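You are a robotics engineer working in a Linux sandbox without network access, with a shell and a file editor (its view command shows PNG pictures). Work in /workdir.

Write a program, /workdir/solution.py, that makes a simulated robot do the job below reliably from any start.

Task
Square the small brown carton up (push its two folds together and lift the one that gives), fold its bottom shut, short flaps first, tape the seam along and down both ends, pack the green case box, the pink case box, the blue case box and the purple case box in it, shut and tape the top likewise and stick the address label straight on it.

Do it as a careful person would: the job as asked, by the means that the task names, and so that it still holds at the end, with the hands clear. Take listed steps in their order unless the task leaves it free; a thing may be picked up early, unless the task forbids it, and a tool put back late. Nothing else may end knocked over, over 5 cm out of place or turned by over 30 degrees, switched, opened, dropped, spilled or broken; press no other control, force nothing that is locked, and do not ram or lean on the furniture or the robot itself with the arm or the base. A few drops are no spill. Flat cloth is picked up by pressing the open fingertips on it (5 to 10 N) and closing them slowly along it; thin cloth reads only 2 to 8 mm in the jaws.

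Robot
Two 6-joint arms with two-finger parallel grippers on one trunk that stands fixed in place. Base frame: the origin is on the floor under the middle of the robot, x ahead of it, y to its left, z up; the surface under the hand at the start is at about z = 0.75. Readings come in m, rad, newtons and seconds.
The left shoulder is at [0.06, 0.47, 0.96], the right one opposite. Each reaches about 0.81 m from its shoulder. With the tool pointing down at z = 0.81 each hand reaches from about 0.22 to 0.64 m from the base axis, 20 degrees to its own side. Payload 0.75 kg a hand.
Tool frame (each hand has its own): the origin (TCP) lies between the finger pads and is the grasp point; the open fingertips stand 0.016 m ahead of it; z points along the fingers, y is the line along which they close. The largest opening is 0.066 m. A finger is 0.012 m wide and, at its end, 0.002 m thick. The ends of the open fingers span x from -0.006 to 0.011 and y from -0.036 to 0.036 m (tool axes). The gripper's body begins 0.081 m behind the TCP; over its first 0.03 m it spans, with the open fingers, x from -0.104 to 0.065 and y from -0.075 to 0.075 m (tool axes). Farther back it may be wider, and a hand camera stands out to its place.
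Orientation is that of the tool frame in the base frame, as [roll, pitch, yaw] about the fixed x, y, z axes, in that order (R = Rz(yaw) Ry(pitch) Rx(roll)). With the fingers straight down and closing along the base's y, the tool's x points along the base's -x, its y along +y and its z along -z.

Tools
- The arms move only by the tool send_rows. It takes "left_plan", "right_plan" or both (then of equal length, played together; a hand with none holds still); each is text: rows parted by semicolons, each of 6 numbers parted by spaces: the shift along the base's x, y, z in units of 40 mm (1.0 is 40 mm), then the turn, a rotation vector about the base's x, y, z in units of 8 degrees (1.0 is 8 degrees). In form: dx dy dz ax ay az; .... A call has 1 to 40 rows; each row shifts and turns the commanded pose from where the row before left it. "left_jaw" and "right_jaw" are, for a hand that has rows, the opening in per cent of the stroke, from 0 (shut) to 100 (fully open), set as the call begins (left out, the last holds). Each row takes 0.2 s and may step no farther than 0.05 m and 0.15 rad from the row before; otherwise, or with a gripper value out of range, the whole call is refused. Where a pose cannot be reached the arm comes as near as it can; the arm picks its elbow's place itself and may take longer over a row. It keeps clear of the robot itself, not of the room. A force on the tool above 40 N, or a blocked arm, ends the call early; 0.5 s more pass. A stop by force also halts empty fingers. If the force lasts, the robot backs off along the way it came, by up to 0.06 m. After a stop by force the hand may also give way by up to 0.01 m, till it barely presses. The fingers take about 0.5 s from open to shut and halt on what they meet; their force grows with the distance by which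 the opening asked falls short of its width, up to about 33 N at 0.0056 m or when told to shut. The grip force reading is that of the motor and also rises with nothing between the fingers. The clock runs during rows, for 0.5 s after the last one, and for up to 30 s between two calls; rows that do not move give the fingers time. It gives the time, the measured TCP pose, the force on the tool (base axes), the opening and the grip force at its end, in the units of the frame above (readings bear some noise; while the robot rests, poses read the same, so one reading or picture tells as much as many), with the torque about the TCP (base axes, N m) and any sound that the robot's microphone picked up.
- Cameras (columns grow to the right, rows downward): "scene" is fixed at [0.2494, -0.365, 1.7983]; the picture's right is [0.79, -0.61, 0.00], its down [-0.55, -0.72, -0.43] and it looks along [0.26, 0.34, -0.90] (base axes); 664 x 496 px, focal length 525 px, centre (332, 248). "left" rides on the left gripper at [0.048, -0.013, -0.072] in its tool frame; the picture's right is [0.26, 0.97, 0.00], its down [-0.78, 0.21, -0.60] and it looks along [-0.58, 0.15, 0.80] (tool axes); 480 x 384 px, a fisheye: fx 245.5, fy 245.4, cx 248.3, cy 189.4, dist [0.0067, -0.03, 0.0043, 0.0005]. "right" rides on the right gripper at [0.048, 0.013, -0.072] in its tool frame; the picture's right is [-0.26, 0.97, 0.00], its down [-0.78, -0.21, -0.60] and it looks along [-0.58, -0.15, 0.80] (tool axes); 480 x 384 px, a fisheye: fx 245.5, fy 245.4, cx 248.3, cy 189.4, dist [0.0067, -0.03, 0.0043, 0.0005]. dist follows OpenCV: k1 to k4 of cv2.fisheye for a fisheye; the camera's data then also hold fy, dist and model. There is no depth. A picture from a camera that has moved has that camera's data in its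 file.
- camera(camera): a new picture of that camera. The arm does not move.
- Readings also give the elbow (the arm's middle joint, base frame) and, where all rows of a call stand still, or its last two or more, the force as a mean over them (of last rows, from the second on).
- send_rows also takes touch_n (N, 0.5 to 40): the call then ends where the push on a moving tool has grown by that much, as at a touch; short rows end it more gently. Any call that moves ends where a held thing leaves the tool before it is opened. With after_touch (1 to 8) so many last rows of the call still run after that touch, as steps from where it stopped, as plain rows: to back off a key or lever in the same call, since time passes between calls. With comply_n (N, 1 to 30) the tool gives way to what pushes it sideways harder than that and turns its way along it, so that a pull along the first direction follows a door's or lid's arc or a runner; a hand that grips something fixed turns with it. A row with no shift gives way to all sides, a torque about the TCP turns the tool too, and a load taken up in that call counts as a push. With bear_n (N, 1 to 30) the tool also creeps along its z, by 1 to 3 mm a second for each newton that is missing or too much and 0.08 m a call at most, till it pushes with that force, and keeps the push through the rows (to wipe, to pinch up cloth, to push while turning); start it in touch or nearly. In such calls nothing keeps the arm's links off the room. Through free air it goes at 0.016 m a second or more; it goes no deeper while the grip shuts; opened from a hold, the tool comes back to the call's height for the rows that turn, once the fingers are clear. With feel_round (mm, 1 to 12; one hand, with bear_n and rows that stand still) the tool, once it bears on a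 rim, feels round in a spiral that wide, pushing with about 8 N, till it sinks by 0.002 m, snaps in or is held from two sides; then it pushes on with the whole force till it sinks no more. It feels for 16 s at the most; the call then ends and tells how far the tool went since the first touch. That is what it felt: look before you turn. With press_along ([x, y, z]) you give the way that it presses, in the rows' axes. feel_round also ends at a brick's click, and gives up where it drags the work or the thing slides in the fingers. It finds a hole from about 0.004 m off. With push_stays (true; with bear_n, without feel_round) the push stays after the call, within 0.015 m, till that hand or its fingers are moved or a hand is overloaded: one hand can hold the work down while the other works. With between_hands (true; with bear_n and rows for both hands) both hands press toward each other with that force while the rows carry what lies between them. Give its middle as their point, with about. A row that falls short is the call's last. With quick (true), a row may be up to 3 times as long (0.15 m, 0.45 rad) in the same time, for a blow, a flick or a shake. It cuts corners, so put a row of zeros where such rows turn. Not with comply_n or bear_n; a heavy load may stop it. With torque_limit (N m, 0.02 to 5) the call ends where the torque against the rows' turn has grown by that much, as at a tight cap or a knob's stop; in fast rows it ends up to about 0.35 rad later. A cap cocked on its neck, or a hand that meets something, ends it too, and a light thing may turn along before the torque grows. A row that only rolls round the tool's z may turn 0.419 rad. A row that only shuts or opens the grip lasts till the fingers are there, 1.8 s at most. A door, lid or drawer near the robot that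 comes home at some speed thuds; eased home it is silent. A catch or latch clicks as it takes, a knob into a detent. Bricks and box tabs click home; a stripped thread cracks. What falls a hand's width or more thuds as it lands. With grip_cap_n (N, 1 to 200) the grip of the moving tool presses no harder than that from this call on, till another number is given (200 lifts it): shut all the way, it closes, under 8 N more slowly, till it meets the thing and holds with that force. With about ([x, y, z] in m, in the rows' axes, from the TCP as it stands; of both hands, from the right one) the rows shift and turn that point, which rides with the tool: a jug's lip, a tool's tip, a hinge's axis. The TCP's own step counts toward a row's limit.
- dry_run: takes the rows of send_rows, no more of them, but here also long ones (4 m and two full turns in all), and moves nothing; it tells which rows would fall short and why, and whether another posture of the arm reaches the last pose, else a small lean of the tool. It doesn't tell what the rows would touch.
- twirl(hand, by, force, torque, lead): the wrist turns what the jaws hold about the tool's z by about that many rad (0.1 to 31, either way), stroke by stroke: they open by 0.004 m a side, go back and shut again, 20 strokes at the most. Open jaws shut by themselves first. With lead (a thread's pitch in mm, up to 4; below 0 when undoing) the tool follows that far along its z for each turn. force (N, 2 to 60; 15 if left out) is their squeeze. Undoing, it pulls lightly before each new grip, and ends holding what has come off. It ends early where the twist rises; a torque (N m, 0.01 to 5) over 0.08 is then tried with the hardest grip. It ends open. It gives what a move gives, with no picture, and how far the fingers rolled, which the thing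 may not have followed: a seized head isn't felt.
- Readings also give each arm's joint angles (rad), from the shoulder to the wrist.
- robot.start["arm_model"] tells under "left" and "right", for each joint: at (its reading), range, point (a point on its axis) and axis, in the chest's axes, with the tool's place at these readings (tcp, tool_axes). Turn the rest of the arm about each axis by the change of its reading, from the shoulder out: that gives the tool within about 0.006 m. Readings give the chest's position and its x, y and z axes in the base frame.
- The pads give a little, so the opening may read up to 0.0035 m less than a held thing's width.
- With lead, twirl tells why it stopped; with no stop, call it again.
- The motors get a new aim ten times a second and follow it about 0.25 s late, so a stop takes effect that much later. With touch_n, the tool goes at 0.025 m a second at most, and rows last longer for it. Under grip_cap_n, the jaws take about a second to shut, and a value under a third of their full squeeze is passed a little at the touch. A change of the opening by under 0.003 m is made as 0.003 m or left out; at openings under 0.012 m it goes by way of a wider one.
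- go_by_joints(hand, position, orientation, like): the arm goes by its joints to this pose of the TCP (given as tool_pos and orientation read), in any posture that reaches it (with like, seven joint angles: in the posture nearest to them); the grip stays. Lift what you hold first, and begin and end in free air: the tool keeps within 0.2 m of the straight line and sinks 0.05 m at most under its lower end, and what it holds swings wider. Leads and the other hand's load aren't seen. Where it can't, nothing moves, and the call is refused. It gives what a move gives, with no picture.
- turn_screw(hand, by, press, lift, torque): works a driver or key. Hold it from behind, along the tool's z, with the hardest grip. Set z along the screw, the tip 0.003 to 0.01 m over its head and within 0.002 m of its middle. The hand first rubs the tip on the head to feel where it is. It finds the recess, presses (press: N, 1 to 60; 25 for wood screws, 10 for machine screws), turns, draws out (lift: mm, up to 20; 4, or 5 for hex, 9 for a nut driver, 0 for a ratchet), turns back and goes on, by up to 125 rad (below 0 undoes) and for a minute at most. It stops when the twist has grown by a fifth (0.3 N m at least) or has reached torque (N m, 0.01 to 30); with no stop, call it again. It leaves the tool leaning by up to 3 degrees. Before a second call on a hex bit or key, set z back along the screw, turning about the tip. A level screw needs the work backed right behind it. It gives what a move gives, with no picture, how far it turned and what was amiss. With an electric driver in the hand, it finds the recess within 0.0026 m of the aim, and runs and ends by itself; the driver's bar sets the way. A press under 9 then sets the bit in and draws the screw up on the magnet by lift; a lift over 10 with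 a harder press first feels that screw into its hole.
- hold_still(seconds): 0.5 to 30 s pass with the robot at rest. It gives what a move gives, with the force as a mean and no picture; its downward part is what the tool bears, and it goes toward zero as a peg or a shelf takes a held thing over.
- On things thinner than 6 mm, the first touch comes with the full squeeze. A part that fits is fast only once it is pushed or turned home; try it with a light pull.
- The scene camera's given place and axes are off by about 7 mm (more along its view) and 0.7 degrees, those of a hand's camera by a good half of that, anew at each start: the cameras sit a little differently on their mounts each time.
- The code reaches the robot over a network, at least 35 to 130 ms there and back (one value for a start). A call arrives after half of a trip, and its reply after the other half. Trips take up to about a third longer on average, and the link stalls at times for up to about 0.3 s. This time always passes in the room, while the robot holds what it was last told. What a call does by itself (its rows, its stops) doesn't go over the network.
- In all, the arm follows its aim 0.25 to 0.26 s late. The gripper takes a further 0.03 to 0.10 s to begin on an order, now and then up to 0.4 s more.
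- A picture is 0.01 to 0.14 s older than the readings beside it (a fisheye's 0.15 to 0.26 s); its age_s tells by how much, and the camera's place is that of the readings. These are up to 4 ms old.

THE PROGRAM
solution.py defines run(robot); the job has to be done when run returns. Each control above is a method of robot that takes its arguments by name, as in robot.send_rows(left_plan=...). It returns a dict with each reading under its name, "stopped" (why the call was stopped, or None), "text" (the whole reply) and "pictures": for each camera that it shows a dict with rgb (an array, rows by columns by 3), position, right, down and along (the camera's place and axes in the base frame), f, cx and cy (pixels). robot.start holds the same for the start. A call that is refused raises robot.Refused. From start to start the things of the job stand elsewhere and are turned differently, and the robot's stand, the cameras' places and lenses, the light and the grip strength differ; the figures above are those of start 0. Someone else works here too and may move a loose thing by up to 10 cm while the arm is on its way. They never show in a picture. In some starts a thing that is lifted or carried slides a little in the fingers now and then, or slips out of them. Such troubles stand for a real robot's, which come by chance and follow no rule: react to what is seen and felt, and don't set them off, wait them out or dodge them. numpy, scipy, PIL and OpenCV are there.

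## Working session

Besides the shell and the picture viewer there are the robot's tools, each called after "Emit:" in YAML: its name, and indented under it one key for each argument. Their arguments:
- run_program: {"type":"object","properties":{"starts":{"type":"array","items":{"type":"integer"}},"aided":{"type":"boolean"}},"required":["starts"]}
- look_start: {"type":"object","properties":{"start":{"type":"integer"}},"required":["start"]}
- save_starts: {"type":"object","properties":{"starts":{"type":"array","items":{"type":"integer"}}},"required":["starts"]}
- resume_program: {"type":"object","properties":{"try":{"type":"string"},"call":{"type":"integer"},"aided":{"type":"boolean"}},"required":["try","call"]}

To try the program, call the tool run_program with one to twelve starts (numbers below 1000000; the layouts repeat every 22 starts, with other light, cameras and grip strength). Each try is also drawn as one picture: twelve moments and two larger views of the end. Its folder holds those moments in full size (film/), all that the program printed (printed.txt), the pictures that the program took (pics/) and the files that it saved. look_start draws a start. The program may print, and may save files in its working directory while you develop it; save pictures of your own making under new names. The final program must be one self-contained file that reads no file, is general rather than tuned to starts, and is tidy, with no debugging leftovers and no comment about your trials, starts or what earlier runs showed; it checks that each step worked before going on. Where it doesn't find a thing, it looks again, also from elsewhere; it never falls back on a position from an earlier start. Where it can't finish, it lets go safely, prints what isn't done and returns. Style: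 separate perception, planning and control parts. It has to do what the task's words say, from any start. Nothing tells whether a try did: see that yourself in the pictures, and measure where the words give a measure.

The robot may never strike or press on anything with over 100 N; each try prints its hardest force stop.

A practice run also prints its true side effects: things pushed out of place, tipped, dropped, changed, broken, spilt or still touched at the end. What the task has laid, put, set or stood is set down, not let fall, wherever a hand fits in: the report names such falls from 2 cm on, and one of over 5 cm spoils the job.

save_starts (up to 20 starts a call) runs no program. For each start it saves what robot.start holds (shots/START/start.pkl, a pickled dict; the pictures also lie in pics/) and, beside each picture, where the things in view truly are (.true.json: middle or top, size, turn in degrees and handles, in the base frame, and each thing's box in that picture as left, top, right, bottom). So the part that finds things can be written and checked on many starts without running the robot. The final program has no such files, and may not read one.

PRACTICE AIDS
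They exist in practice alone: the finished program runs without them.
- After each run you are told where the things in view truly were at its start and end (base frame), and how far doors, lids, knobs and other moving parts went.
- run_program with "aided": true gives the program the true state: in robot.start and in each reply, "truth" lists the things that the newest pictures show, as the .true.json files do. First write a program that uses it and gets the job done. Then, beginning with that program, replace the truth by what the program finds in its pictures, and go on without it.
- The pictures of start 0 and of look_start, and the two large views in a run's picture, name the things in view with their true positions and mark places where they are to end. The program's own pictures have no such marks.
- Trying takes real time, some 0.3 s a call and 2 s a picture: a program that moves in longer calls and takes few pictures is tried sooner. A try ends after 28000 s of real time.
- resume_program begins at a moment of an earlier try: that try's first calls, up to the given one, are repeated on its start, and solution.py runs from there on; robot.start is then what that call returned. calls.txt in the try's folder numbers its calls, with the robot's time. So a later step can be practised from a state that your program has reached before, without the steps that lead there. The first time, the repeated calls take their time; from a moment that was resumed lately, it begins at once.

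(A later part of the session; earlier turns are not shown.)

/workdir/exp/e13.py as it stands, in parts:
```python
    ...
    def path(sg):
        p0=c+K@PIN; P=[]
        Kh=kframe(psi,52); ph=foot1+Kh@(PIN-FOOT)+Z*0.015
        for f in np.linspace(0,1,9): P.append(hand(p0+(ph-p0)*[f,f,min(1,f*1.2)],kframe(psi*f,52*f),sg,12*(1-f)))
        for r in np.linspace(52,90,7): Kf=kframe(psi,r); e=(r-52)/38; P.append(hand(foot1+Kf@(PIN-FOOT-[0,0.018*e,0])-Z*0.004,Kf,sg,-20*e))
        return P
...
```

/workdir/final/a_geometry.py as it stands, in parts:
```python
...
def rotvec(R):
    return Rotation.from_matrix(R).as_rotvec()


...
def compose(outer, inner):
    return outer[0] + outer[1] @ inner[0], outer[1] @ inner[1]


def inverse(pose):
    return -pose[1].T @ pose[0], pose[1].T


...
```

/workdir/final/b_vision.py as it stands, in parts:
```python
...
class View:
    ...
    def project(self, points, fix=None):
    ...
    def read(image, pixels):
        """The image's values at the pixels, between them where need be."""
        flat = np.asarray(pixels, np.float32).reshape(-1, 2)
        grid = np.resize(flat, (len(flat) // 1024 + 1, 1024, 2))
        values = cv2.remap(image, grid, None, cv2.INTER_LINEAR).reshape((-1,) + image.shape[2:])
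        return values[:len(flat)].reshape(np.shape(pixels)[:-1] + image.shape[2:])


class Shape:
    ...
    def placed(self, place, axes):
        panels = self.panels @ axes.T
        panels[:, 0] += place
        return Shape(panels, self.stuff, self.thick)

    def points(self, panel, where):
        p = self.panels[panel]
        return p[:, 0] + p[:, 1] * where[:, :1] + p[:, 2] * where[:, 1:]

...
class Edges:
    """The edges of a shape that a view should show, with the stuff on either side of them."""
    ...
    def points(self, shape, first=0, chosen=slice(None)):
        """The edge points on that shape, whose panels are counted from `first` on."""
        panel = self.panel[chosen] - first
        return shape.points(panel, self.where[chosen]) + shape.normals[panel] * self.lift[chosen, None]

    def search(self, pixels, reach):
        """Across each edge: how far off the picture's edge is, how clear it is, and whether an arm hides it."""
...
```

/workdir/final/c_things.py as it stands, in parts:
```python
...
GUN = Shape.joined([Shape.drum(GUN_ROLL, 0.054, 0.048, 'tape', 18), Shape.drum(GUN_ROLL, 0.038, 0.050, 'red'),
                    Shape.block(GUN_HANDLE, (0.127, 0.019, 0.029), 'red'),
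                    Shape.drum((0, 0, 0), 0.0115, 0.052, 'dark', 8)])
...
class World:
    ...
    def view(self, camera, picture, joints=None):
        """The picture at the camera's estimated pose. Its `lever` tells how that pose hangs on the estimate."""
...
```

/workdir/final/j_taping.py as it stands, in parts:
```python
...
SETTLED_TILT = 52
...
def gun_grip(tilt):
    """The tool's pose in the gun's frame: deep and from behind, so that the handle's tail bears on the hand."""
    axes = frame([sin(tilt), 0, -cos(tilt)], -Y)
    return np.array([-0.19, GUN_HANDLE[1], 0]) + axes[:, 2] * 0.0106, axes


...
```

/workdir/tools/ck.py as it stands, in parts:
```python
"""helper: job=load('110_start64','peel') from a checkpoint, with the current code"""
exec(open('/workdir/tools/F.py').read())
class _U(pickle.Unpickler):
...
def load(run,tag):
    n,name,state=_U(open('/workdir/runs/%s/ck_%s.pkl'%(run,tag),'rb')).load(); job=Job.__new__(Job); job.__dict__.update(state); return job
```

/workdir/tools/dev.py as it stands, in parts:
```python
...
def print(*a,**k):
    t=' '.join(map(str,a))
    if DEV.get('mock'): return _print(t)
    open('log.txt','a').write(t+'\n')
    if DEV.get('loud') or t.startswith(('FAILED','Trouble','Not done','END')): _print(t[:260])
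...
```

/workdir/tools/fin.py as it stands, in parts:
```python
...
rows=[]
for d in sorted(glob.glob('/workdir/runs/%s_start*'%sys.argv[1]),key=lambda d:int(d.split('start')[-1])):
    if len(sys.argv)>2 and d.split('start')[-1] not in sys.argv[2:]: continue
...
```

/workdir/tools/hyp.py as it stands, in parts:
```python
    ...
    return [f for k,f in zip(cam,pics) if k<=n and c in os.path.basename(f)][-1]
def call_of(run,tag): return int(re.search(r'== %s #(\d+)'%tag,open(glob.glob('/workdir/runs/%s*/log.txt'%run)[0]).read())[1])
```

```bash
cd /workdir && cat final/c_things.py
```

```text
# ---- The things of the job; the numbers of each begin with x, y, height and yaw ----------

CARD = 0.0035
HALF_LENGTH, HALF_WIDTH = 0.120, 0.085
LONG_RIM, SHORT_RIM = 0.0505, 0.047
FLAP = 0.085
TOP, END = LONG_RIM + CARD, HALF_LENGTH + CARD
LEFT, NEAR, RIGHT, FAR = range(4)
CARTON_NUMBERS = {'place': [0, 1], 'lift': 2, 'yaw': 3, 'roll': 4, 'shear': 5, 'upper': [6, 7, 8, 9],
                  'short': [6, 8], 'long': [7, 9], 'lower': [10, 11, 12, 13]}
FLAT_CARTON = [0, 0, 0, 0, -90, -88] + [0] * 8
FOLDS = ((0, 0, 0), (40, 0, 0), (78, 0, 0), (87, 20, 0), (87, 45, 0), (87, 54, 25), (88, 54, 54), (90, 90, 90))
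BOX = np.array([0.100, 0.054, 0.038])
COLOURS = ('green', 'pink', 'blue', 'purple')
LABEL = np.array([0.114, 0.076])
LABEL_ON_FEEDER = np.array([-0.026, 0.0, 0.0752])
PINCH_DEPTH = 0.013


class Carton:
    """The carton, from x, y, lift, yaw, roll, shear and the angles of its four upper and four lower flaps.

    At roll 0 it stands on an end, its long way along the yawed y axis. At roll -90 it lies on a long wall with
    the 'upper' flaps toward the robot. Shear is 0 when it is square and -88 when it is flat. A flap is at 0 in
    line with its wall and at 90 when shut. The lowest point is `lift` above the table."""

    def __init__(self, numbers):
        self.numbers = np.array(numbers, float)
        x, y, lift, self.yaw, self.roll, self.shear = self.numbers[:6]
        self.upper, self.lower = self.numbers[6:10], self.numbers[10:]
        self.along, self.near, self.up = (rz(self.yaw) @ ry(self.roll) @ np.column_stack([Y, -X, Z])).T
        side, end = self.along, self.near * cos(self.shear) - self.along * sin(self.shear)
        end_out = self.along * cos(self.shear) + self.near * sin(self.shear)
        walls = np.array([side * HALF_LENGTH, end * HALF_WIDTH, -side * HALF_LENGTH, -end * HALF_WIDTH])
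        out, halves = np.array([end_out, self.near, -end_out, -self.near]), np.roll(walls, -1, 0)
        rims = np.array([[SHORT_RIM], [LONG_RIM]] * 2) * self.up
        panels = [np.stack([walls - halves - rims + out * CARD / 2, 2 * halves, 2 * rims], 1)]
        halves = halves * (1 - 0.003 / np.linalg.norm(halves, axis=1, keepdims=True))
        for way, angles in ((1, self.upper), (-1, self.lower)):
            c, s = np.cos(np.radians(angles))[:, None], np.sin(np.radians(angles))[:, None]
            corner = walls - halves + way * rims + (out * c + way * self.up * s) * CARD / 2
            panels.append(np.stack([corner, 2 * halves, FLAP * (way * self.up * c - out * s)], 1))
        shape = Shape(np.concatenate(panels), ['card'] * 12, [CARD] * 12)
        heights = shape.panels[:, :, 2]
        lowest = (heights[:, 0] + np.minimum(heights[:, 1:], 0).sum(1) - np.abs(shape.normals[:, 2]) * CARD / 2).min()
        self.middle = np.array([x, y, TABLE + lift - lowest])
        self.shape = shape.placed(self.middle, np.eye(3))
        self.hinges, self.out = self.middle + walls + rims, out

    @property
    def is_flat(self):
        return self.shear < -80

    def at(self, along, near, up):
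        return self.middle + self.along * along + self.near * near + self.up * up

    def on_flap(self, flap, angle, radius, gap=0.0):
        """The point over the middle of an upper flap's outer face, were it at that angle, and the face's normal."""
        normal = self.out[flap] * cos(angle) + self.up * sin(angle)
        outward = self.up * cos(angle) - self.out[flap] * sin(angle)
        return self.hinges[flap] + radius * outward + (CARD + gap) * normal, normal

    def but(self, **changes):
        """The same carton with some of its numbers changed."""
        numbers = self.numbers.copy()
        for name, value in changes.items():
            numbers[CARTON_NUMBERS[name]] = value
        return Carton(numbers)

    def turned_over(self):
        return self.but(roll=0, shear=-self.shear, upper=self.lower[[0, 3, 2, 1]], lower=self.upper[[0, 3, 2, 1]])

    def after_mishap(self):
        """This state, and the others in which a step that went wrong may have left it."""
        states = [self]
        if self.numbers[6:].max() < 20:
            states += [self.but(roll=-90, shear=shear) for shear in (-88, -70, -50, -25, 0)]
            states.append(self.but(roll=0, shear=0))
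        for shut in (self, self.turned_over()):
            if shut.upper.min() > 85 and shut.lower.max() < 20:
                states += [shut.but(roll=roll) for roll in (0, -90, 90)] + [shut.turned_over()]
        if not self.roll:
            states += [self.but(upper=(short, near, short, far)) for short, near, far in FOLDS]
        return states


def carton_doubt(**doubts):
    doubt = np.zeros(14)
    for name, value in doubts.items():
        doubt[CARTON_NUMBERS[name]] = value
    return doubt


def carton_shape(numbers):
    return Carton(numbers).shape


def rigid_pose(numbers):
    """The pose of a rigid thing, from x, y, z, yaw, pitch and roll."""
    return np.array(numbers[:3]), rz(numbers[3]) @ ry(numbers[4]) @ rx(numbers[5])


def rigid_numbers(pose):
    return np.r_[pose[0], Rotation.from_matrix(pose[1]).as_euler('ZYX', degrees=True)]


def rigid(shape):
    return lambda numbers: shape.placed(*rigid_pose(numbers))


def box_size(width):
    """A box's frame has x along its length; its seventh number is its width, which tells what side it lies on."""
    return np.array([BOX[0], width, BOX[1] + BOX[2] - width])


def box_shape(colour, numbers):
    return Shape.block((0, 0, 0), box_size(numbers[6]), colour).placed(*rigid_pose(numbers))


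def resting_box(x, y, yaw, width, pitch=0):
    """The numbers of a box on the table; at pitch 90 it stands on end."""
    return np.array([x, y, TABLE + box_size(width)[0 if pitch else 2] / 2, yaw, pitch, 0, width])


# The tape gun's frame has its origin in the roller; the handle lies along -x, and the tape runs under -y.
GUN_ROLL = np.array([-0.105, 0.0595, 0.0])
GUN_HANDLE = np.array([-0.230, 0.034, 0.0])
GUN_HEIGHT = TABLE + 0.029
GUN = Shape.joined([Shape.drum(GUN_ROLL, 0.054, 0.048, 'tape', 18), Shape.drum(GUN_ROLL, 0.038, 0.050, 'red'),
                    Shape.block(GUN_HANDLE, (0.127, 0.019, 0.029), 'red'),
                    Shape.drum((0, 0, 0), 0.0115, 0.052, 'dark', 8)])
LABEL_SHAPE = Shape([([*-LABEL / 2, 0], LABEL[0] * X, LABEL[1] * Y)], ['white'], [0])
FEEDER = Shape.joined([Shape.block((0.0045, 0, 0.0368), (0.107, 0.118, 0.0736), 'slate'),
                       LABEL_SHAPE.placed(LABEL_ON_FEEDER, np.eye(3))])
BUILD = {'carton': carton_shape, 'gun': rigid(GUN), 'feeder': rigid(FEEDER),
         **{colour: functools.partial(box_shape, colour) for colour in COLOURS}}


def hanging_label():
    """The label as it droops from the fingers that pinch its end."""
    strips = [ry(slope) @ X * LABEL[0] / 6 for slope in (16, 24, 30, 36, 40, 43)]
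    first = np.array([*-LABEL / 2, 0]) + (X - unit(strips[0])) * PINCH_DEPTH
    panels = [(first + sum(strips[:k]), strip, LABEL[1] * Y) for k, strip in enumerate(strips)]
    return Shape(panels, ['white'] * 6, [0] * 6)


def fit_held(view, shape, pose, pivot, doubt, backdrop=None):
    """The pose of a held thing as a hand's camera shows it, or None. It may have shifted and turned about the
    pivot as far as `doubt` tells (both in its own frame); most of all it may have swung about its y.
    A backdrop is a shape whose place is known, against which the view is set right."""
    def moved(numbers):
        axes = turn(np.radians(numbers[3:]))
        return pose[0] + pose[1] @ (pivot + numbers[:3] - axes @ pivot), pose[1] @ axes

    models = {'held': (lambda numbers: shape.placed(*moved(numbers)), np.zeros(6), np.arange(6))}
    if backdrop is not None:
        models['backdrop'] = (lambda _: backdrop, [], np.arange(0))
    covariance = np.diag(np.r_[PICTURE_DOUBT[view.camera] * (0.33 if backdrop is None else 1.5), doubt] ** 2)
    reaches = (26, 18, 12, 8, 5, 4) if backdrop is None else (12, 8, 5, 3, 3)
    fits = [Fit(view, models, np.zeros(12), covariance, reaches, np.r_[np.zeros(9), Y * swing * doubt[4]])
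            for swing in (0, -1, 1)]
    best = max(fits, key=lambda fit: fit.match('held') * fit.agreed['held'])
    return moved(best.numbers('held')) if best.agreed['held'] >= 12 and best.match('held') > 0.2 else None


def label_pose(feeder):
    return compose(rigid_pose(feeder), (LABEL_ON_FEEDER, np.eye(3)))


def label_on_feeder(view, feeder):
    """Tells whether the view shows the label on the feeder's dark top."""
    place, axes = label_pose(feeder)
    spots = [(x, y, 0) for x in np.linspace(0, 0.045, 10) for y in np.linspace(-0.03, 0.03, 13)]
    return view.read(view.like('white'), view.project(place + np.array(spots) @ axes.T)).mean() > 0.3


def box_inside(view, carton, colour):
    """Where in the open carton (along, near) a view from above shows that box, or None."""
    spots = np.array(list(itertools.product(np.arange(-0.114, 0.115, 0.004), np.arange(-0.08, 0.081, 0.004))))
    points = carton.at(0, 0, BOX[2] - SHORT_RIM) + spots @ [carton.along, carton.near]
    place, pixels = view.pose()[0], view.project(points)
    far = np.linalg.norm(points - place, axis=1)
    unhidden = view.shows(pixels) & (carton.shape.cast(place, (points - place) / far[:, None])[0] > far)
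    found = spots[unhidden & (view.read(view.like(colour), pixels) > 0.5)]
    return found.mean(0) if len(found) >= 25 else None


def tape_on(view, carton, face):
    """How much tape the view shows on the carton's top or on an end wall (LEFT, RIGHT): the share of the seam that
    it covers, or how far it reaches down. None if the place is hidden. Tape is what differs from the card beside it."""
    if face == 'top':
        line = np.array([carton.at(along, 0, TOP) for along in np.arange(-0.11, 0.111, 0.004)])
        normal = carton.up
    else:
        normal, depths = carton.out[face], np.arange(0.010, 0.085, 0.002)
        line = carton.hinges[face] + normal * CARD + carton.up * (TOP - SHORT_RIM - depths[:, None])
    across = np.array([-0.044, -0.036, 0.036, 0.044, *np.linspace(-0.017, 0.017, 8)])[:, None] * carton.near
    pixels = view.project(line[:, None] + across)
    usable = (view.shows(pixels) & (view.read(view.like('dark'), pixels) < 0.5)).all(1)
    usable &= view.read(view.like('card'), pixels[:, :4]).mean(1) > 0.4
    if unit(view.pose()[0] - line.mean(0)) @ normal < 0.25 or usable.mean() < 0.7:
        return None
    hue, light = view.read(view.hue, pixels[usable]), view.read(view.light, pixels[usable])
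    contrast = (np.linalg.norm(hue[:, 4:].mean(1) - hue[:, :4].mean(1), axis=1)
                + np.maximum(0, np.log(light[:, 4:].mean(1) / light[:, :4].max(1))))
    if face == 'top':
        return (contrast > 0.15).mean()
    bare = contrast < max(0.13, 0.45 * np.median(contrast[:8]))
    return np.r_[0, depths[usable]][np.r_[bare[:-1] & bare[1:], bare[-1], True].argmax()]


# ---- What is known -----------------------------------------------------------------------

# A wall stands to the right, no nearer than this, and at least so far beyond the tape gun.
NEAREST_WALL, WALL_BEYOND_GUN = -0.61, 0.18
JOINT_DOUBT = np.radians([1.2, 0.7, 0.9, 3.0, 2.0, 3.0])
JOINT_DRIFT = math.radians(0.05)
MOUNT_DOUBT = np.r_[np.radians([0.45] * 3), [0.004] * 3]
SCENE_DOUBT = np.r_[np.radians([0.7] * 3), [0.009] * 3]
PICTURE_DOUBT = {'left': np.r_[np.radians([0.3] * 3), [0.0015] * 3],
                 'scene': np.r_[np.radians([0.03] * 3), [0.0005] * 3]}
PICTURE_DOUBT['right'] = PICTURE_DOUBT['left']
HEAD_START = 80


class World:
    """One estimate, as a Kalman filter, of the joints' offsets, the cameras' mounts and the things' numbers."""

    def __init__(self):
        self.mean, self.covariance = np.zeros(0), np.zeros((0, 0))
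        self.slots, self.things, self.whites, self.rim, self.fallen, self.wall = {}, {}, {}, None, set(), NEAREST_WALL
        self._add('scene', np.zeros(6), SCENE_DOUBT)
        for hand in HANDS:
            self._add(hand, np.zeros(12), np.r_[JOINT_DOUBT, MOUNT_DOUBT])

    def _add(self, name, values, doubt):
        self.slots[name] = len(self.mean) + np.arange(len(values))
        self.mean = np.r_[self.mean, values]
        self.covariance = block_diag(self.covariance, np.diag(np.square(doubt)))

    def forget(self, name):
        if self.things.pop(name, None):
            kept = np.delete(np.arange(len(self.mean)), self.slots.pop(name))
            self.mean, self.covariance = self.mean[kept], self.covariance[np.ix_(kept, kept)]
            self.slots = {other: np.searchsorted(kept, slot) for other, slot in self.slots.items()}

    def expect(self, name, numbers, doubt):
        """Sets a thing's numbers anew, each with how far it may be off (0: not at all)."""
        self.forget(name)
        free = np.flatnonzero(doubt)
        self.things[name] = (np.array(numbers, float), free)
        self._add(name, np.array(numbers, float)[free], np.array(doubt, float)[free])

    def __contains__(self, name):
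        return name in self.things

    def __getitem__(self, name):
        numbers, free = self.things[name]
        numbers = numbers.copy()
        numbers[free] = self.mean[self.slots[name]]
        return numbers

    def doubt(self, name):
        numbers, free = self.things[name]
        doubt = np.zeros(len(numbers))
        doubt[free] = np.sqrt(np.diag(self.covariance)[self.slots[name]])
        return doubt

    def shape(self, name):
        return BUILD[name](self[name])

    def offsets(self, hand):
        """What has to be added to an arm's joint readings."""
        return self.mean[self.slots[hand][:6]]

    def unsure(self, hand):
        """The greatest doubt, in degrees, that is left about an arm's offsets."""
        return math.degrees(math.sqrt(np.diag(self.covariance)[self.slots[hand][:6]].max()))

    def view(self, camera, picture, joints=None):
        """The picture at the camera's estimated pose. Its `lever` tells how that pose hangs on the estimate."""
        u, _, vt = np.linalg.svd(np.column_stack([picture['right'], picture['down'], picture['along']]))
        place, axes, own = np.array(picture['position'], float), u @ vt, self.mean[self.slots[camera]]
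        if camera == 'scene':
            place, axes, lever = place + own[3:], turn(own[:3]) @ axes, np.eye(6)
        else:
            read_at, read_axes = fk(camera, joints)
            (at, tool), points, joint_axes = chain(camera, joints + own[:6])
            place = at + tool @ (read_axes.T @ (place - read_at) + own[9:])
            axes = tool @ turn(own[6:9]) @ read_axes.T @ axes
            lever = np.hstack([np.vstack([joint_axes.T, np.cross(joint_axes, place - points).T]),
                               block_diag(tool, tool)])
        view = View(picture, (place, axes), self.whites.get(camera))
        view.camera, view.lever = camera, lever
        self.whites[camera] = view.white
        if camera == 'scene':
            self.rim = table_rim(view) if self.rim is None else self.rim
            view.discount(self.rim)
        return view

    def _fit(self, view, names, reaches=None, start=None):
        """A fit of those things to the view; also how its unknowns hang on the estimate, and their covariance."""
        link = np.zeros((6, len(self.mean)))
        link[:, self.slots[view.camera]] = view.lever
        slots = np.concatenate([self.slots[name] for name in names])
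        link = np.vstack([link, np.eye(len(self.mean))[slots]])
        covariance = link @ self.covariance @ link.T
        covariance[:6, :6] += np.diag(PICTURE_DOUBT[view.camera] ** 2)
        if reaches is None:
            pixels_off = view.focal[0] * math.sqrt(np.trace(covariance[:3, :3]))
            unsure = pixels_off > 6 or max(self.doubt(name)[4:].max() for name in names) > 3.5
            reaches = ((24, 16) if unsure else ()) + (12, 8, 5, 3, 3)
        mean = np.r_[np.zeros(6), self.mean[slots]]
        models = {name: (BUILD[name], self[name], self.things[name][1]) for name in names}
        state = np.concatenate([view.fix] + [(start or {}).get(n, self[n])[self.things[n][1]] for n in names])
        return Fit(view, models, mean, covariance, reaches, state), link, covariance

    def _take(self, fit, link, before):
        gain = self.covariance @ link.T @ np.linalg.inv(before)
        self.mean = self.mean + gain @ (fit.state - fit.mean)
        self.covariance = self.covariance - gain @ (before - fit.covariance) @ gain.T

    def _slid(self, view, name):
        """The thing's numbers, with its place and yaw searched for as widely as they are in doubt."""
        numbers, doubt, shape = self[name], self.doubt(name), self.shape(name)
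        middle = np.r_[numbers[:2], shape.panels[:, 0, 2].mean()]
        if doubt[:2].max() > min(0.007, 0.025 * norm(middle - view.pose()[0])):
            numbers[[0, 1, 3]] += slide_to_fit(view, shape, middle, 2.5 * doubt[:2].max(), min(90, 2.5 * doubt[3]))
        return numbers

    def learn(self, view):
        """Takes in a view. Gives for each thing True (seen), False (not where it should be) or None (hidden)."""
        verdict, names = {}, list(self.things)
        if view.camera in HANDS:
            self.covariance[self.slots[view.camera][:6], self.slots[view.camera][:6]] += JOINT_DRIFT ** 2
        start = {name: self._slid(view, name) for name in names}
        while names:
            fit, link, before = self._fit(view, names, start=start)
            doubtful = [name for name in names if fit.match(name) < 0.5 and fit.shown[name]]
            if not doubtful:
                verdict.update({name: fit.agreed[name] >= 14 or None for name in names})
                self._take(fit, link, before)
                view.fix = fit.state[:6].copy()
                break
            if max(fit.agreed[name] * (name not in doubtful) for name in names) < 40:
                doubtful = [min(doubtful, key=fit.match)]
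            verdict.update({name: False if fit.shown[name] >= 20 else None for name in doubtful})
            names = [name for name in names if name not in doubtful]
        return verdict

    def best_guess(self, view, name, guesses, doubt):
        """Fits each guess at a thing's numbers to the view; gives the best numbers, or None if none will do."""
        trial, best, numbers = copy.deepcopy(self), 0.0, None
        for guess in guesses:
            trial.expect(name, guess, doubt)
            fit = trial._fit(view, [name], (10, 6, 4, 3), {name: trial._slid(view, name)})[0]
            score = fit.match(name) ** 3 * fit.agreed[name]
            if score > best and fit.match(name) > 0.65 and fit.agreed[name] >= 20:
                best, numbers = score, fit.numbers(name)
        return numbers

    def recognise(self, views, states, spread):
        """Fits each state of the carton to the views, letting its place be off by about `spread`. Gives the best
        one's index, and all of them as they were fitted. The first state is taken to be the likeliest."""
        merits, fitted = np.r_[HEAD_START, np.zeros(len(states) - 1)], []
        for k, state in enumerate(states):
            trial, lying = copy.deepcopy(self), bool(state.roll)
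            trial.expect('carton', state.numbers,
                         carton_doubt(place=spread, yaw=400 * spread, shear=3 + 5 * lying, upper=8 * (not lying)))
            for view in views:
                fit, link, before = trial._fit(view, ['carton'], start={'carton': trial._slid(view, 'carton')})
                trial._take(fit, link, before)
                merits[k] += fit.merit
            fitted.append(Carton(trial['carton']))
        return merits.argmax(), fitted

    def find(self, view, name):
        """Looks all over a view for a thing that lies on the table. Tells whether it was found."""
        if name == 'carton':
            last = Carton(self[name] if name in self else FLAT_CARTON)
            doubt = np.maximum(carton_doubt(place=0.04, yaw=14), self.doubt(name) if name in self else 0)
            guesses = [last.but(place=at[:2], yaw=last.yaw + swing).numbers for swing in (0, -50, 50)
                       for at in patches(view, 'card', last.middle[2], 0.20, 1)]
        elif name == 'gun':
            doubt = [0.007, 0.007, 0, 10, 0, 0]
            guesses = [[*(at - rz(yaw) @ GUN_ROLL)[:2], GUN_HEIGHT, yaw, 0, 0] for yaw in range(0, 360, 20)
                       for at in patches(view, 'tape', TABLE + 0.05, 0.08, 1, 'red')]
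        elif name == 'feeder':
            doubt = [0.018, 0.018, 0, 10, 0, 0]
            guesses = [[*at[:2], TABLE, yaw, 0, 0] for at in patches(view, 'slate', TABLE + 0.07, 0.10, 5, 'white')
                       for yaw in (-20, 20)]
        else:
            doubt = [0.016, 0.016, 0, 40, 0, 0]
            guesses = [resting_box(*at[:2], 0, BOX[1]) for at in patches(view, name, TABLE + 0.035, 0.06, 3, 'white')]
            if name in self.fallen:
                doubt[2] = 0.005
                guesses += [resting_box(*at[:2], *side) for side in ((0, BOX[1], 0), (0, BOX[2], 0), (180, BOX[1], 90))
                            for at in patches(view, name, resting_box(0, 0, *side)[2], 0.06, 2)]
        numbers = self.best_guess(view, name, guesses, doubt)
        if numbers is not None:
            self.expect(name, numbers, doubt)
        return numbers is not None
```

```bash
cd /workdir && sed -n 88,146p runs/112_start67/log.txt | grep -v "heard.*rip" | cut -c1-150; ls runs/112_start67/ | grep -E "look(69|83|97)"; python3 - <<'E'
import cv2,numpy as np
d='runs/112_start67/'
ims=[]
for n in (693,695,832,835,972,973,976,977):
    try:
        im=cv2.imread(d+'look%03d.jpg'%n); im=cv2.resize(im,(480,384)); cv2.putText(im,str(n),(5,20),0,0.7,(0,255,255),2); ims.append(im)
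    except Exception as e: print(n,'none')
while len(ims)%4: ims.append(np.zeros_like(ims[0]))
cv2.imwrite('view/a.png',np.vstack([np.hstack(ims[i:i+4]) for i in range(0,len(ims),4)]))
E
```

```text
== slide_to_top_tape #688 t1359
   #693 look right gun!
    est [ 430 -161  804] yaw 55.1 roll 0 sh 2.1 up [89 51 89 54]
== gun2 #700 t1381
  #799 heard snap
    est [ 430 -161  804] yaw 55.2 roll 0 sh 2.1 up [90 90 90 89]
== top_tape #804 t1509
    est [ 430 -161  804] yaw 55.2 roll 0 sh 2.1 up [90 90 90 89]
== gun_back2 #820 t1549
   tape scene top 1.0
   tape left 0 0.04
   tape left top 1.0
   tape right 2 0.084
   tape right top None
    est [ 430 -161  804] yaw 55.0 roll 0 sh 2.3 up [90 90 90 89]
== top_inspect #830 t1568
   #832 look right gun!
   #835 look right gun!
    est [ 430 -161  804] yaw 55.0 roll 0 sh 2.3 up [90 90 90 89]
== gun3 #842 t1591
  #940 heard snap
    est [ 430 -161  804] yaw 55.1 roll 0 sh 2.3 up [90 90 90 89]
== top_tape2 #945 t1722
    est [ 430 -161  804] yaw 55.1 roll 0 sh 2.3 up [90 90 90 89]
== gun_back3 #960 t1757
   tape scene top 1.0
   tape left 0 0.04
   tape left top 1.0
   tape right 2 0.084
   tape right top None
    est [ 430 -161  804] yaw 55.0 roll 0 sh 2.3 up [90 90 90 89]
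== top_inspect2 #970 t1776
   #972 look right gun!
   #976 look right gun!
    est [ 430 -161  804] yaw 55.0 roll 0 sh 2.3 up [90 90 90 89]
== gun4 #983 t1800
  #1002 STOP stopped in row 2 (right hand): the held thing left the tool; the commanded pose is now the
look690.jpg
look690.pkl
look691.jpg
look691.pkl
look693.jpg
look693.pkl
look694.jpg
look694.pkl
look832.jpg
look832.pkl
look833.jpg
look833.pkl
look835.jpg
look835.pkl
look836.jpg
look836.pkl
look972.jpg
look972.pkl
look973.jpg
look973.pkl
look976.jpg
look976.pkl
look977.jpg
look977.pkl
695 none[ WARN:0@0.017] global loadsave.cpp:275 findDecoder imread_('runs/112_start67/look695.jpg'): can't open/read file: check file path/integrity
```

View /workdir/view/a.png

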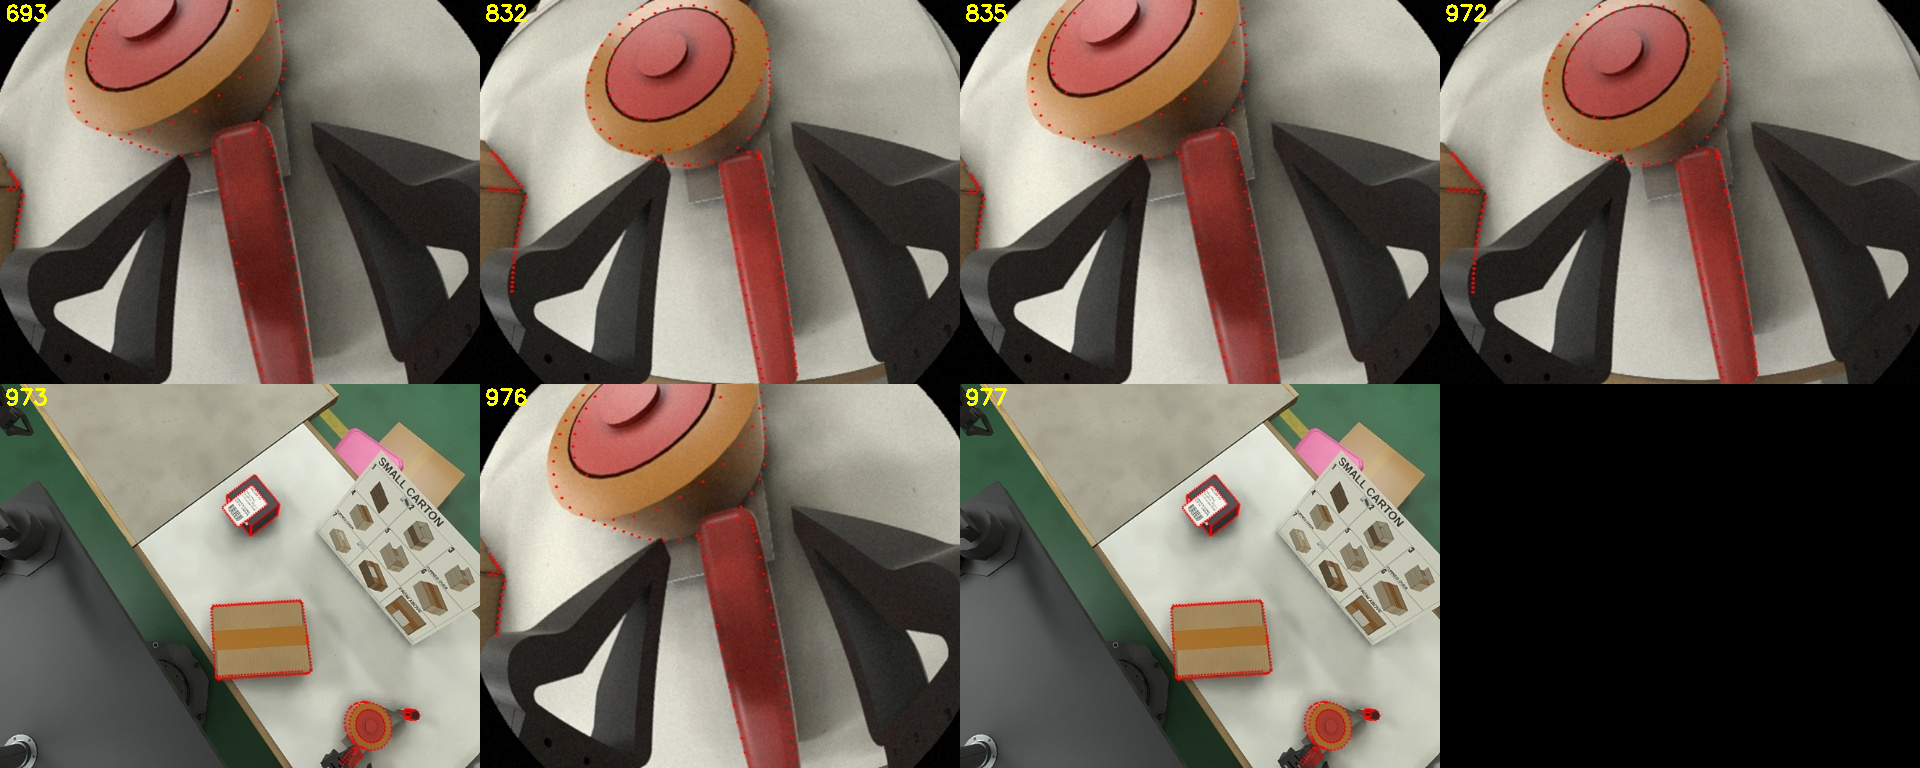

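```bash
cd /workdir && cat tools/ck.py; cat > /tmp/gp.py <<'E'
import sys,glob; sys.path.insert(0,'/workdir/tools')
from ck import *
import re
for run in sys.argv[1:]:
  for d in sorted(glob.glob('/workdir/runs/%s_start*'%run)):
    o=[]
    for f in sorted(glob.glob(d+'/ck_gun*.pkl'))+sorted(glob.glob(d+'/ck_*_tape*.pkl')):
        tag=f.split('ck_')[1][:-4]
        if 'back' in tag or 'slide' in tag: continue
        try: j=load(d.split('/')[-1],tag)
        except Exception as e: print(e); continue
        l=j.body.arms['right'].load
        if l is None: continue
        p,R=inverse(l.pose); p0,R0=gun_grip(SETTLED_TILT)
        o.append('%s %s %s g%.1f'%(tag.replace('bottom_','b').replace('top_','t'),np.round((p-p0)*1e3).astype(int),np.round(np.degrees(rotvec(R@R0.T))).astype(int),j.body.arms['right'].gap*1e3))
    print(d.split('/')[-1],' | '.join(o))
E
python3 /tmp/gp.py 112 110
```

```text
"""helper: job=load('110_start64','peel') from a checkpoint, with the current code"""
exec(open('/workdir/tools/F.py').read())
class _U(pickle.Unpickler):
    def persistent_load(s,k): return None if k in ('robot','none') else globals()[k[6:]]
def load(run,tag):
    n,name,state=_U(open('/workdir/runs/%s/ck_%s.pkl'%(run,tag),'rb')).load(); job=Job.__new__(Job); job.__dict__.update(state); return job
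112_start66 gun [-3 -1 -2] [ 0  0 -1] g21.8 | gun2 [-2 -1 -3] [ 0  1 -1] g21.8 | btape [-6 -2  1] [-2  5  0] g21.9 | ttape [-3 -1 -1] [-1  3  1] g21.9
112_start67 gun [-5  1 -5] [ 1  7 -1] g21.8 | gun2 [-4  1 -5] [ 2  7 -1] g21.8 | gun3 [-2  0 -4] [1 7 0] g21.8 | gun4 [0 0 3] [2 5 0] g21.6 | btape [-4 -1 -4] [-1 12  0] g21.8 | ttape [-8 -2 -8] [-1  7  0] g21.8 | ttape2 [-2 -1 -6] [0 9 1] g21.8 | ttape3 [-2 -1  5] [2 3 0] g0.0
112_start68 gun [-4  1 -5] [0 3 0] g21.9 | gun2 [-3  1 -4] [0 4 0] g21.9 | gun3 [-4  1 -4] [0 3 0] g21.9 | gun4 [-4  1 -3] [0 3 0] g21.9 | gun5 [-4  0 -4] [0 3 0] g21.9 | btape [-7 -1 -3] [-2  6  0] g22.2 | btape2 [-7  0 -3] [-1  6  1] g22.2 | ttape [-9 -1 -3] [-1  5 -1] g22.1 | ttape2 [-9 -1 -3] [ 0  4 -1] g22.1 | ttape3 [-11  -1  -3] [0 4 1] g22.1 | ttape4 [-14  -2  -3] [-1  4  1] g22.1 | ttape5 [-19  -2  -3] [0 4 1] g22.1
112_start70 gun [-1  0 -4] [1 5 0] g21.8 | gun2 [-3  0 -3] [0 5 0] g21.8 | btape [-4  0 -2] [-1  6  1] g22.2 | ttape [-3 -1 -4] [0 6 0] g21.8
112_start71 gun [-3  2 -6] [1 1 0] g21.7 | gun2 [-3  1 -6] [1 1 0] g21.7 | btape [-5  0 -3] [0 2 0] g22.0 | ttape [-3  0 -6] [ 1 -1 -1] g22.0
112_start73 
112_start74 gun [-3 -1 -3] [2 9 0] g21.7 | gun2 [-3 -1 -5] [1 8 0] g21.7 | btape [-1  0 -3] [ 0 11  0] g21.7 | ttape [ 0  0 -6] [0 8 1] g21.7
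112_start76 gun [-2  0 -3] [ 1  6 -1] g21.8 | gun2 [-1  0 -6] [ 1  9 -1] g21.8 | gun3 [-2  0 -4] [ 0 10  0] g21.8 | btape [ 1 -1 -3] [-1  7  1] g22.1 | ttape [ 0 -1 -4] [1 7 2] g21.8 | ttape2 [-5 -1 -3] [0 7 1] g22.1
112_start86 gun [-2 -1 -1] [-2  9  1] g21.8 | gun2 [-3 -1 -1] [-1 11  0] g21.8 | gun3 [-4 -1 -1] [-2 10  0] g21.8 | btape [ 1 -1  1] [-2 10  0] g21.8 | ttape [ 0 -1  2] [-2  8  0] g21.8 | ttape2 [-3 -1  2] [-2  9  0] g21.8
110_start47 gun [ 0  0 -5] [ 0  9 -1] g21.8 | gun2 [-2 -1 -4] [0 9 0] g21.8 | btape [ 0  0 -2] [ 0 12  0] g21.8 | ttape [ 2  0 -4] [0 8 0] g21.8
110_start59 gun [-6 -1 -2] [0 9 0] g21.8 | gun2 [-4 -1 -4] [-1  9  0] g21.8 | btape [-4 -1 -4] [-2 11  1] g22.1 | ttape [-1 -1 -4] [-1  4  1] g21.8
110_start60 gun [-3  0 -6] [ 0  8 -1] g21.9 | gun2 [-5 -1 -6] [0 8 0] g21.9 | btape [-4  0 -2] [ 0 10  0] g21.9 | ttape [-4  0 -6] [1 3 0] g21.9
110_start61 gun [-2 -1 -5] [ 1  4 -3] g22.0 | gun2 [0 0 0] [0 0 0] g22.0 | btape [-4 -1 -3] [ 0 11  1] g22.3 | ttape [-2 -1 -5] [1 9 0] g22.0
110_start62 gun [-3 -1 -3] [-2  2  0] g21.8 | gun2 [-4 -1 -3] [-2  9  0] g21.8 | btape [-5 -1 -5] [-1  3  0] g22.1 | ttape [-3 -2 -5] [-1  8  0] g21.8
110_start63 gun [-4  2 -7] [ 1  1 -1] g21.7 | gun2 [-5  2 -7] [ 1  1 -1] g22.0 | btape [-2  0 -5] [-1  3  1] g22.0 | ttape [-5  0 -6] [0 3 0] g22.0
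110_start64 gun [-2  0 -5] [ 0  2 -1] g21.9 | gun2 [-4 -1 -4] [ 0  2 -1] g21.9 | btape [-3  0 -2] [-1  5  2] g22.3 | ttape [-4 -1 -2] [0 3 2] g22.3
110_start65 gun [-1  1 -3] [1 3 0] g21.7 | gun2 [-4  1 -4] [ 0  9 -1] g21.9 | btape [-4  0 -3] [0 3 1] g22.1 | ttape [-6  1 -4] [0 8 1] g21.9
```

```bash
cd /workdir && cat exp/gt.py; cat tools/pc.py; ls runs/112_start67/pics | sed -n 1,400p | grep -E "^(84[0-9]|98[0-9]|99[0-9]|69[5-9])"
```

```text
def _tc(fresh):
    T={t['name'][19:]:t for t in fresh if 'carton' in t['name']}; A=[];B=[]
    for n,t in T.items():
        if n.endswith('flap') and 'pivot' in t:
            s,e=n.split()[:2]; e=1 if e=='top' else -1
            A.append({'front':(0,-.085,.0505*e),'back':(0,.085,.0505*e),'left':(.12,0,.047*e),'right':(-.12,0,.047*e)}[s]); B.append(t['pivot'])
    if len(A)<3: return None
    A=np.array(A);B=np.array(B); R=Rotation.align_vectors(B-B.mean(0),A-A.mean(0))[0].as_matrix(); return B.mean(0)-R@A.mean(0),R,T
def gun_true(job,G0):
    from scipy.optimize import least_squares
    p=job.body.robot; p.camera(camera='scene'); t=[t for t in p.fresh if 'gun' in t['name']]
    c=_tc(p.fresh)
    if c is not None: job._c=c
    if not t or 'handles' not in t[0] or not hasattr(job,'_c'): return 'no gun'
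    t=t[0]; v=unit(np.array(t['handles'][0])-t['centre'])
    def res(w):
        G=turn(w)@G0
        return np.r_[G@unit([-93.5,-17,0])-v,math.acos(min(1,G[2,2]))-math.radians(t['tilt']),0.5*math.hypot(G[0,0],G[1,0])*math.radians(wrap(math.degrees(math.atan2(G[1,0],G[0,0]))-t['yaw'])),0.01*w]
    G=turn(least_squares(res,np.zeros(3)).x)@G0; o=np.array(t['centre'])+G@[0.1415,-0.0505,0]
    cc,R,T=job._c; al=R[:,0]*np.sign(R[:,0]@job.taping.carton.along); nr=np.cross(Z,al); d=o-cc
    end='bottom' if R[2,2]<0 else 'top'
    fl=' '.join('%.0f'%T[k]['now'] if k in T else '?' for k in ['%s %s flap'%(s,e) for e in (end,{'top':'bottom','bottom':'top'}[end]) for s in ('front','back')])
    return 'a%.0f n%.0f h%.0f al%.0f roll%.0f |C%s %.0f %.0f y%.0f fl %s'%(d@al*1e3,d@nr*1e3,(d[2]-TOP)*1e3,math.degrees(math.atan2(-G[2,0],-G[:,0]@al)),math.degrees(math.asin(G[2,2])),'' if c is not None else '?',cc[0]*1e3,cc[1]*1e3,heading(al)-90,fl)
_JOB=[None]
def _roll_traced(self,*steps,speed=0.025):
    all_=''
    for s in steps:
        h=_roll0(self,s,speed=speed); all_+=h; arm=self.arms['right']; e=(compose(arm.pose,arm.load.pose)[0]-self.carton.at(0,0,TOP))*1e3; c=self.carton
        print('#%d'%self.body.robot.n,'(%.0f %.0f %d %d %d)'%(s[0]*1e3,s[1]*1e3,*s[2:5]),'kin %.0f %.0f %.0f'%(e@c.along,e@c.near,e[2]),'>',gun_true(_JOB[0],compose(arm.wanted,arm.load.pose)[1]).split(' fl')[0],h)
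    return all_
_roll0=Taping._roll
_cl0=Skill.check_load
def _cl(self,hand,camera=None,*a):
    arm=self.arms[hand]; p=arm.load.pose; r=_cl0(self,hand,camera,*a); d=compose(inverse(p),arm.load.pose); print('  fit',camera,r,np.round(d[0]*1e3),np.round(np.degrees(rotvec(d[1])),1)); return r
def dev_setup(job):
    _JOB[0]=job; Taping._roll=_roll_traced; Skill.check_load=_cl; DEV['heard']=0
"""pc.py RUN cols scale call... : pictures nearest to those call numbers -> view/a.png"""
import sys,glob,os,cv2,numpy as np
d=glob.glob('/workdir/runs/%s*'%sys.argv[1])[0]; cols=int(sys.argv[2]); sc=float(sys.argv[3])
cam=[int(l.split()[0]) for l in open(d+'/calls.txt') if l.split()[0].isdigit() and 'camera' in l]
pics=sorted([f for f in glob.glob(d+'/pics/*.png') if not os.path.basename(f).startswith('000')],key=lambda f:int(os.path.basename(f).split('_')[0]))
cam=cam[-len(pics):]; ims=[]
for n in sys.argv[4:]:
    k=int(np.argmin(np.abs(np.array(cam)-int(n)))); im=cv2.resize(cv2.imread(pics[k]),None,fx=sc,fy=sc,interpolation=cv2.INTER_AREA if sc<1 else cv2.INTER_CUBIC); cv2.putText(im,str(cam[k]),(4,14),0,.5,(0,0,255),1); ims.append(im)
h=max(i.shape[0] for i in ims); w=max(i.shape[1] for i in ims); ims=[np.pad(i,((0,h-i.shape[0]),(0,w-i.shape[1]),(0,0))) for i in ims]
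ims+=[ims[0]*0]*(-len(ims)%cols); cv2.imwrite('/workdir/view/a.png',np.vstack([np.hstack(ims[i:i+cols]) for i in range(0,len(ims),cols)]))
```

```bash
cd /workdir && cat > /tmp/ov.py <<'E'
import sys,glob,os,json; sys.path.insert(0,'/workdir/tools')
from ck import *
def pic(run,n):
    d='/workdir/runs/'+run
    cam=[int(l.split()[0]) for l in open(d+'/calls.txt') if l.split()[0].isdigit() and 'camera' in l]
    pics=sorted([f for f in glob.glob(d+'/pics/*.png') if not os.path.basename(f).startswith('000')],key=lambda f:int(os.path.basename(f).split('_')[0]))
    cam=cam[-len(pics):]; f=pics[cam.index(n)]; p=json.load(open(f[:-4]+'.json')); p['rgb']=cv2.imread(f)[...,::-1].copy(); return p,f
ims=[]
for run,tag,n in (('112_start67','gun3',841),('112_start67','gun4',982),('112_start86','gun',None),('110_start61','gun2',None)):
    j=load(run,tag); arm=j.body.arms['right']
    if n is None: n=int(re.search(r'== %s #(\d+)'%tag,open('/workdir/runs/%s/log.txt'%run).read())[1])-1
    p,f=pic(run,n); v=j.world.view('right',p,arm.reading)
    img=np.ascontiguousarray(p['rgb'][...,::-1]); raw=img.copy()
    sh=GUN.placed(*compose(arm.pose,arm.load.pose)); e=Edges(v,sh,v.fix)
    for q in v.project(e.points(sh)): cv2.circle(img,tuple(np.round(q*8).astype(int)),8,(0,255,0),-1,cv2.LINE_AA,3)
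    ims.append(img); print(f)
cv2.imwrite('/workdir/view/a.png',np.vstack([np.hstack(ims[:2]),np.hstack(ims[2:])]))
E
python3 /tmp/ov.py
```

```text
/workdir/runs/112_start67/pics/875_right.png
/workdir/runs/112_start67/pics/1016_right.png
/workdir/runs/112_start86/pics/345_right.png
/workdir/runs/110_start61/pics/756_right.png
```

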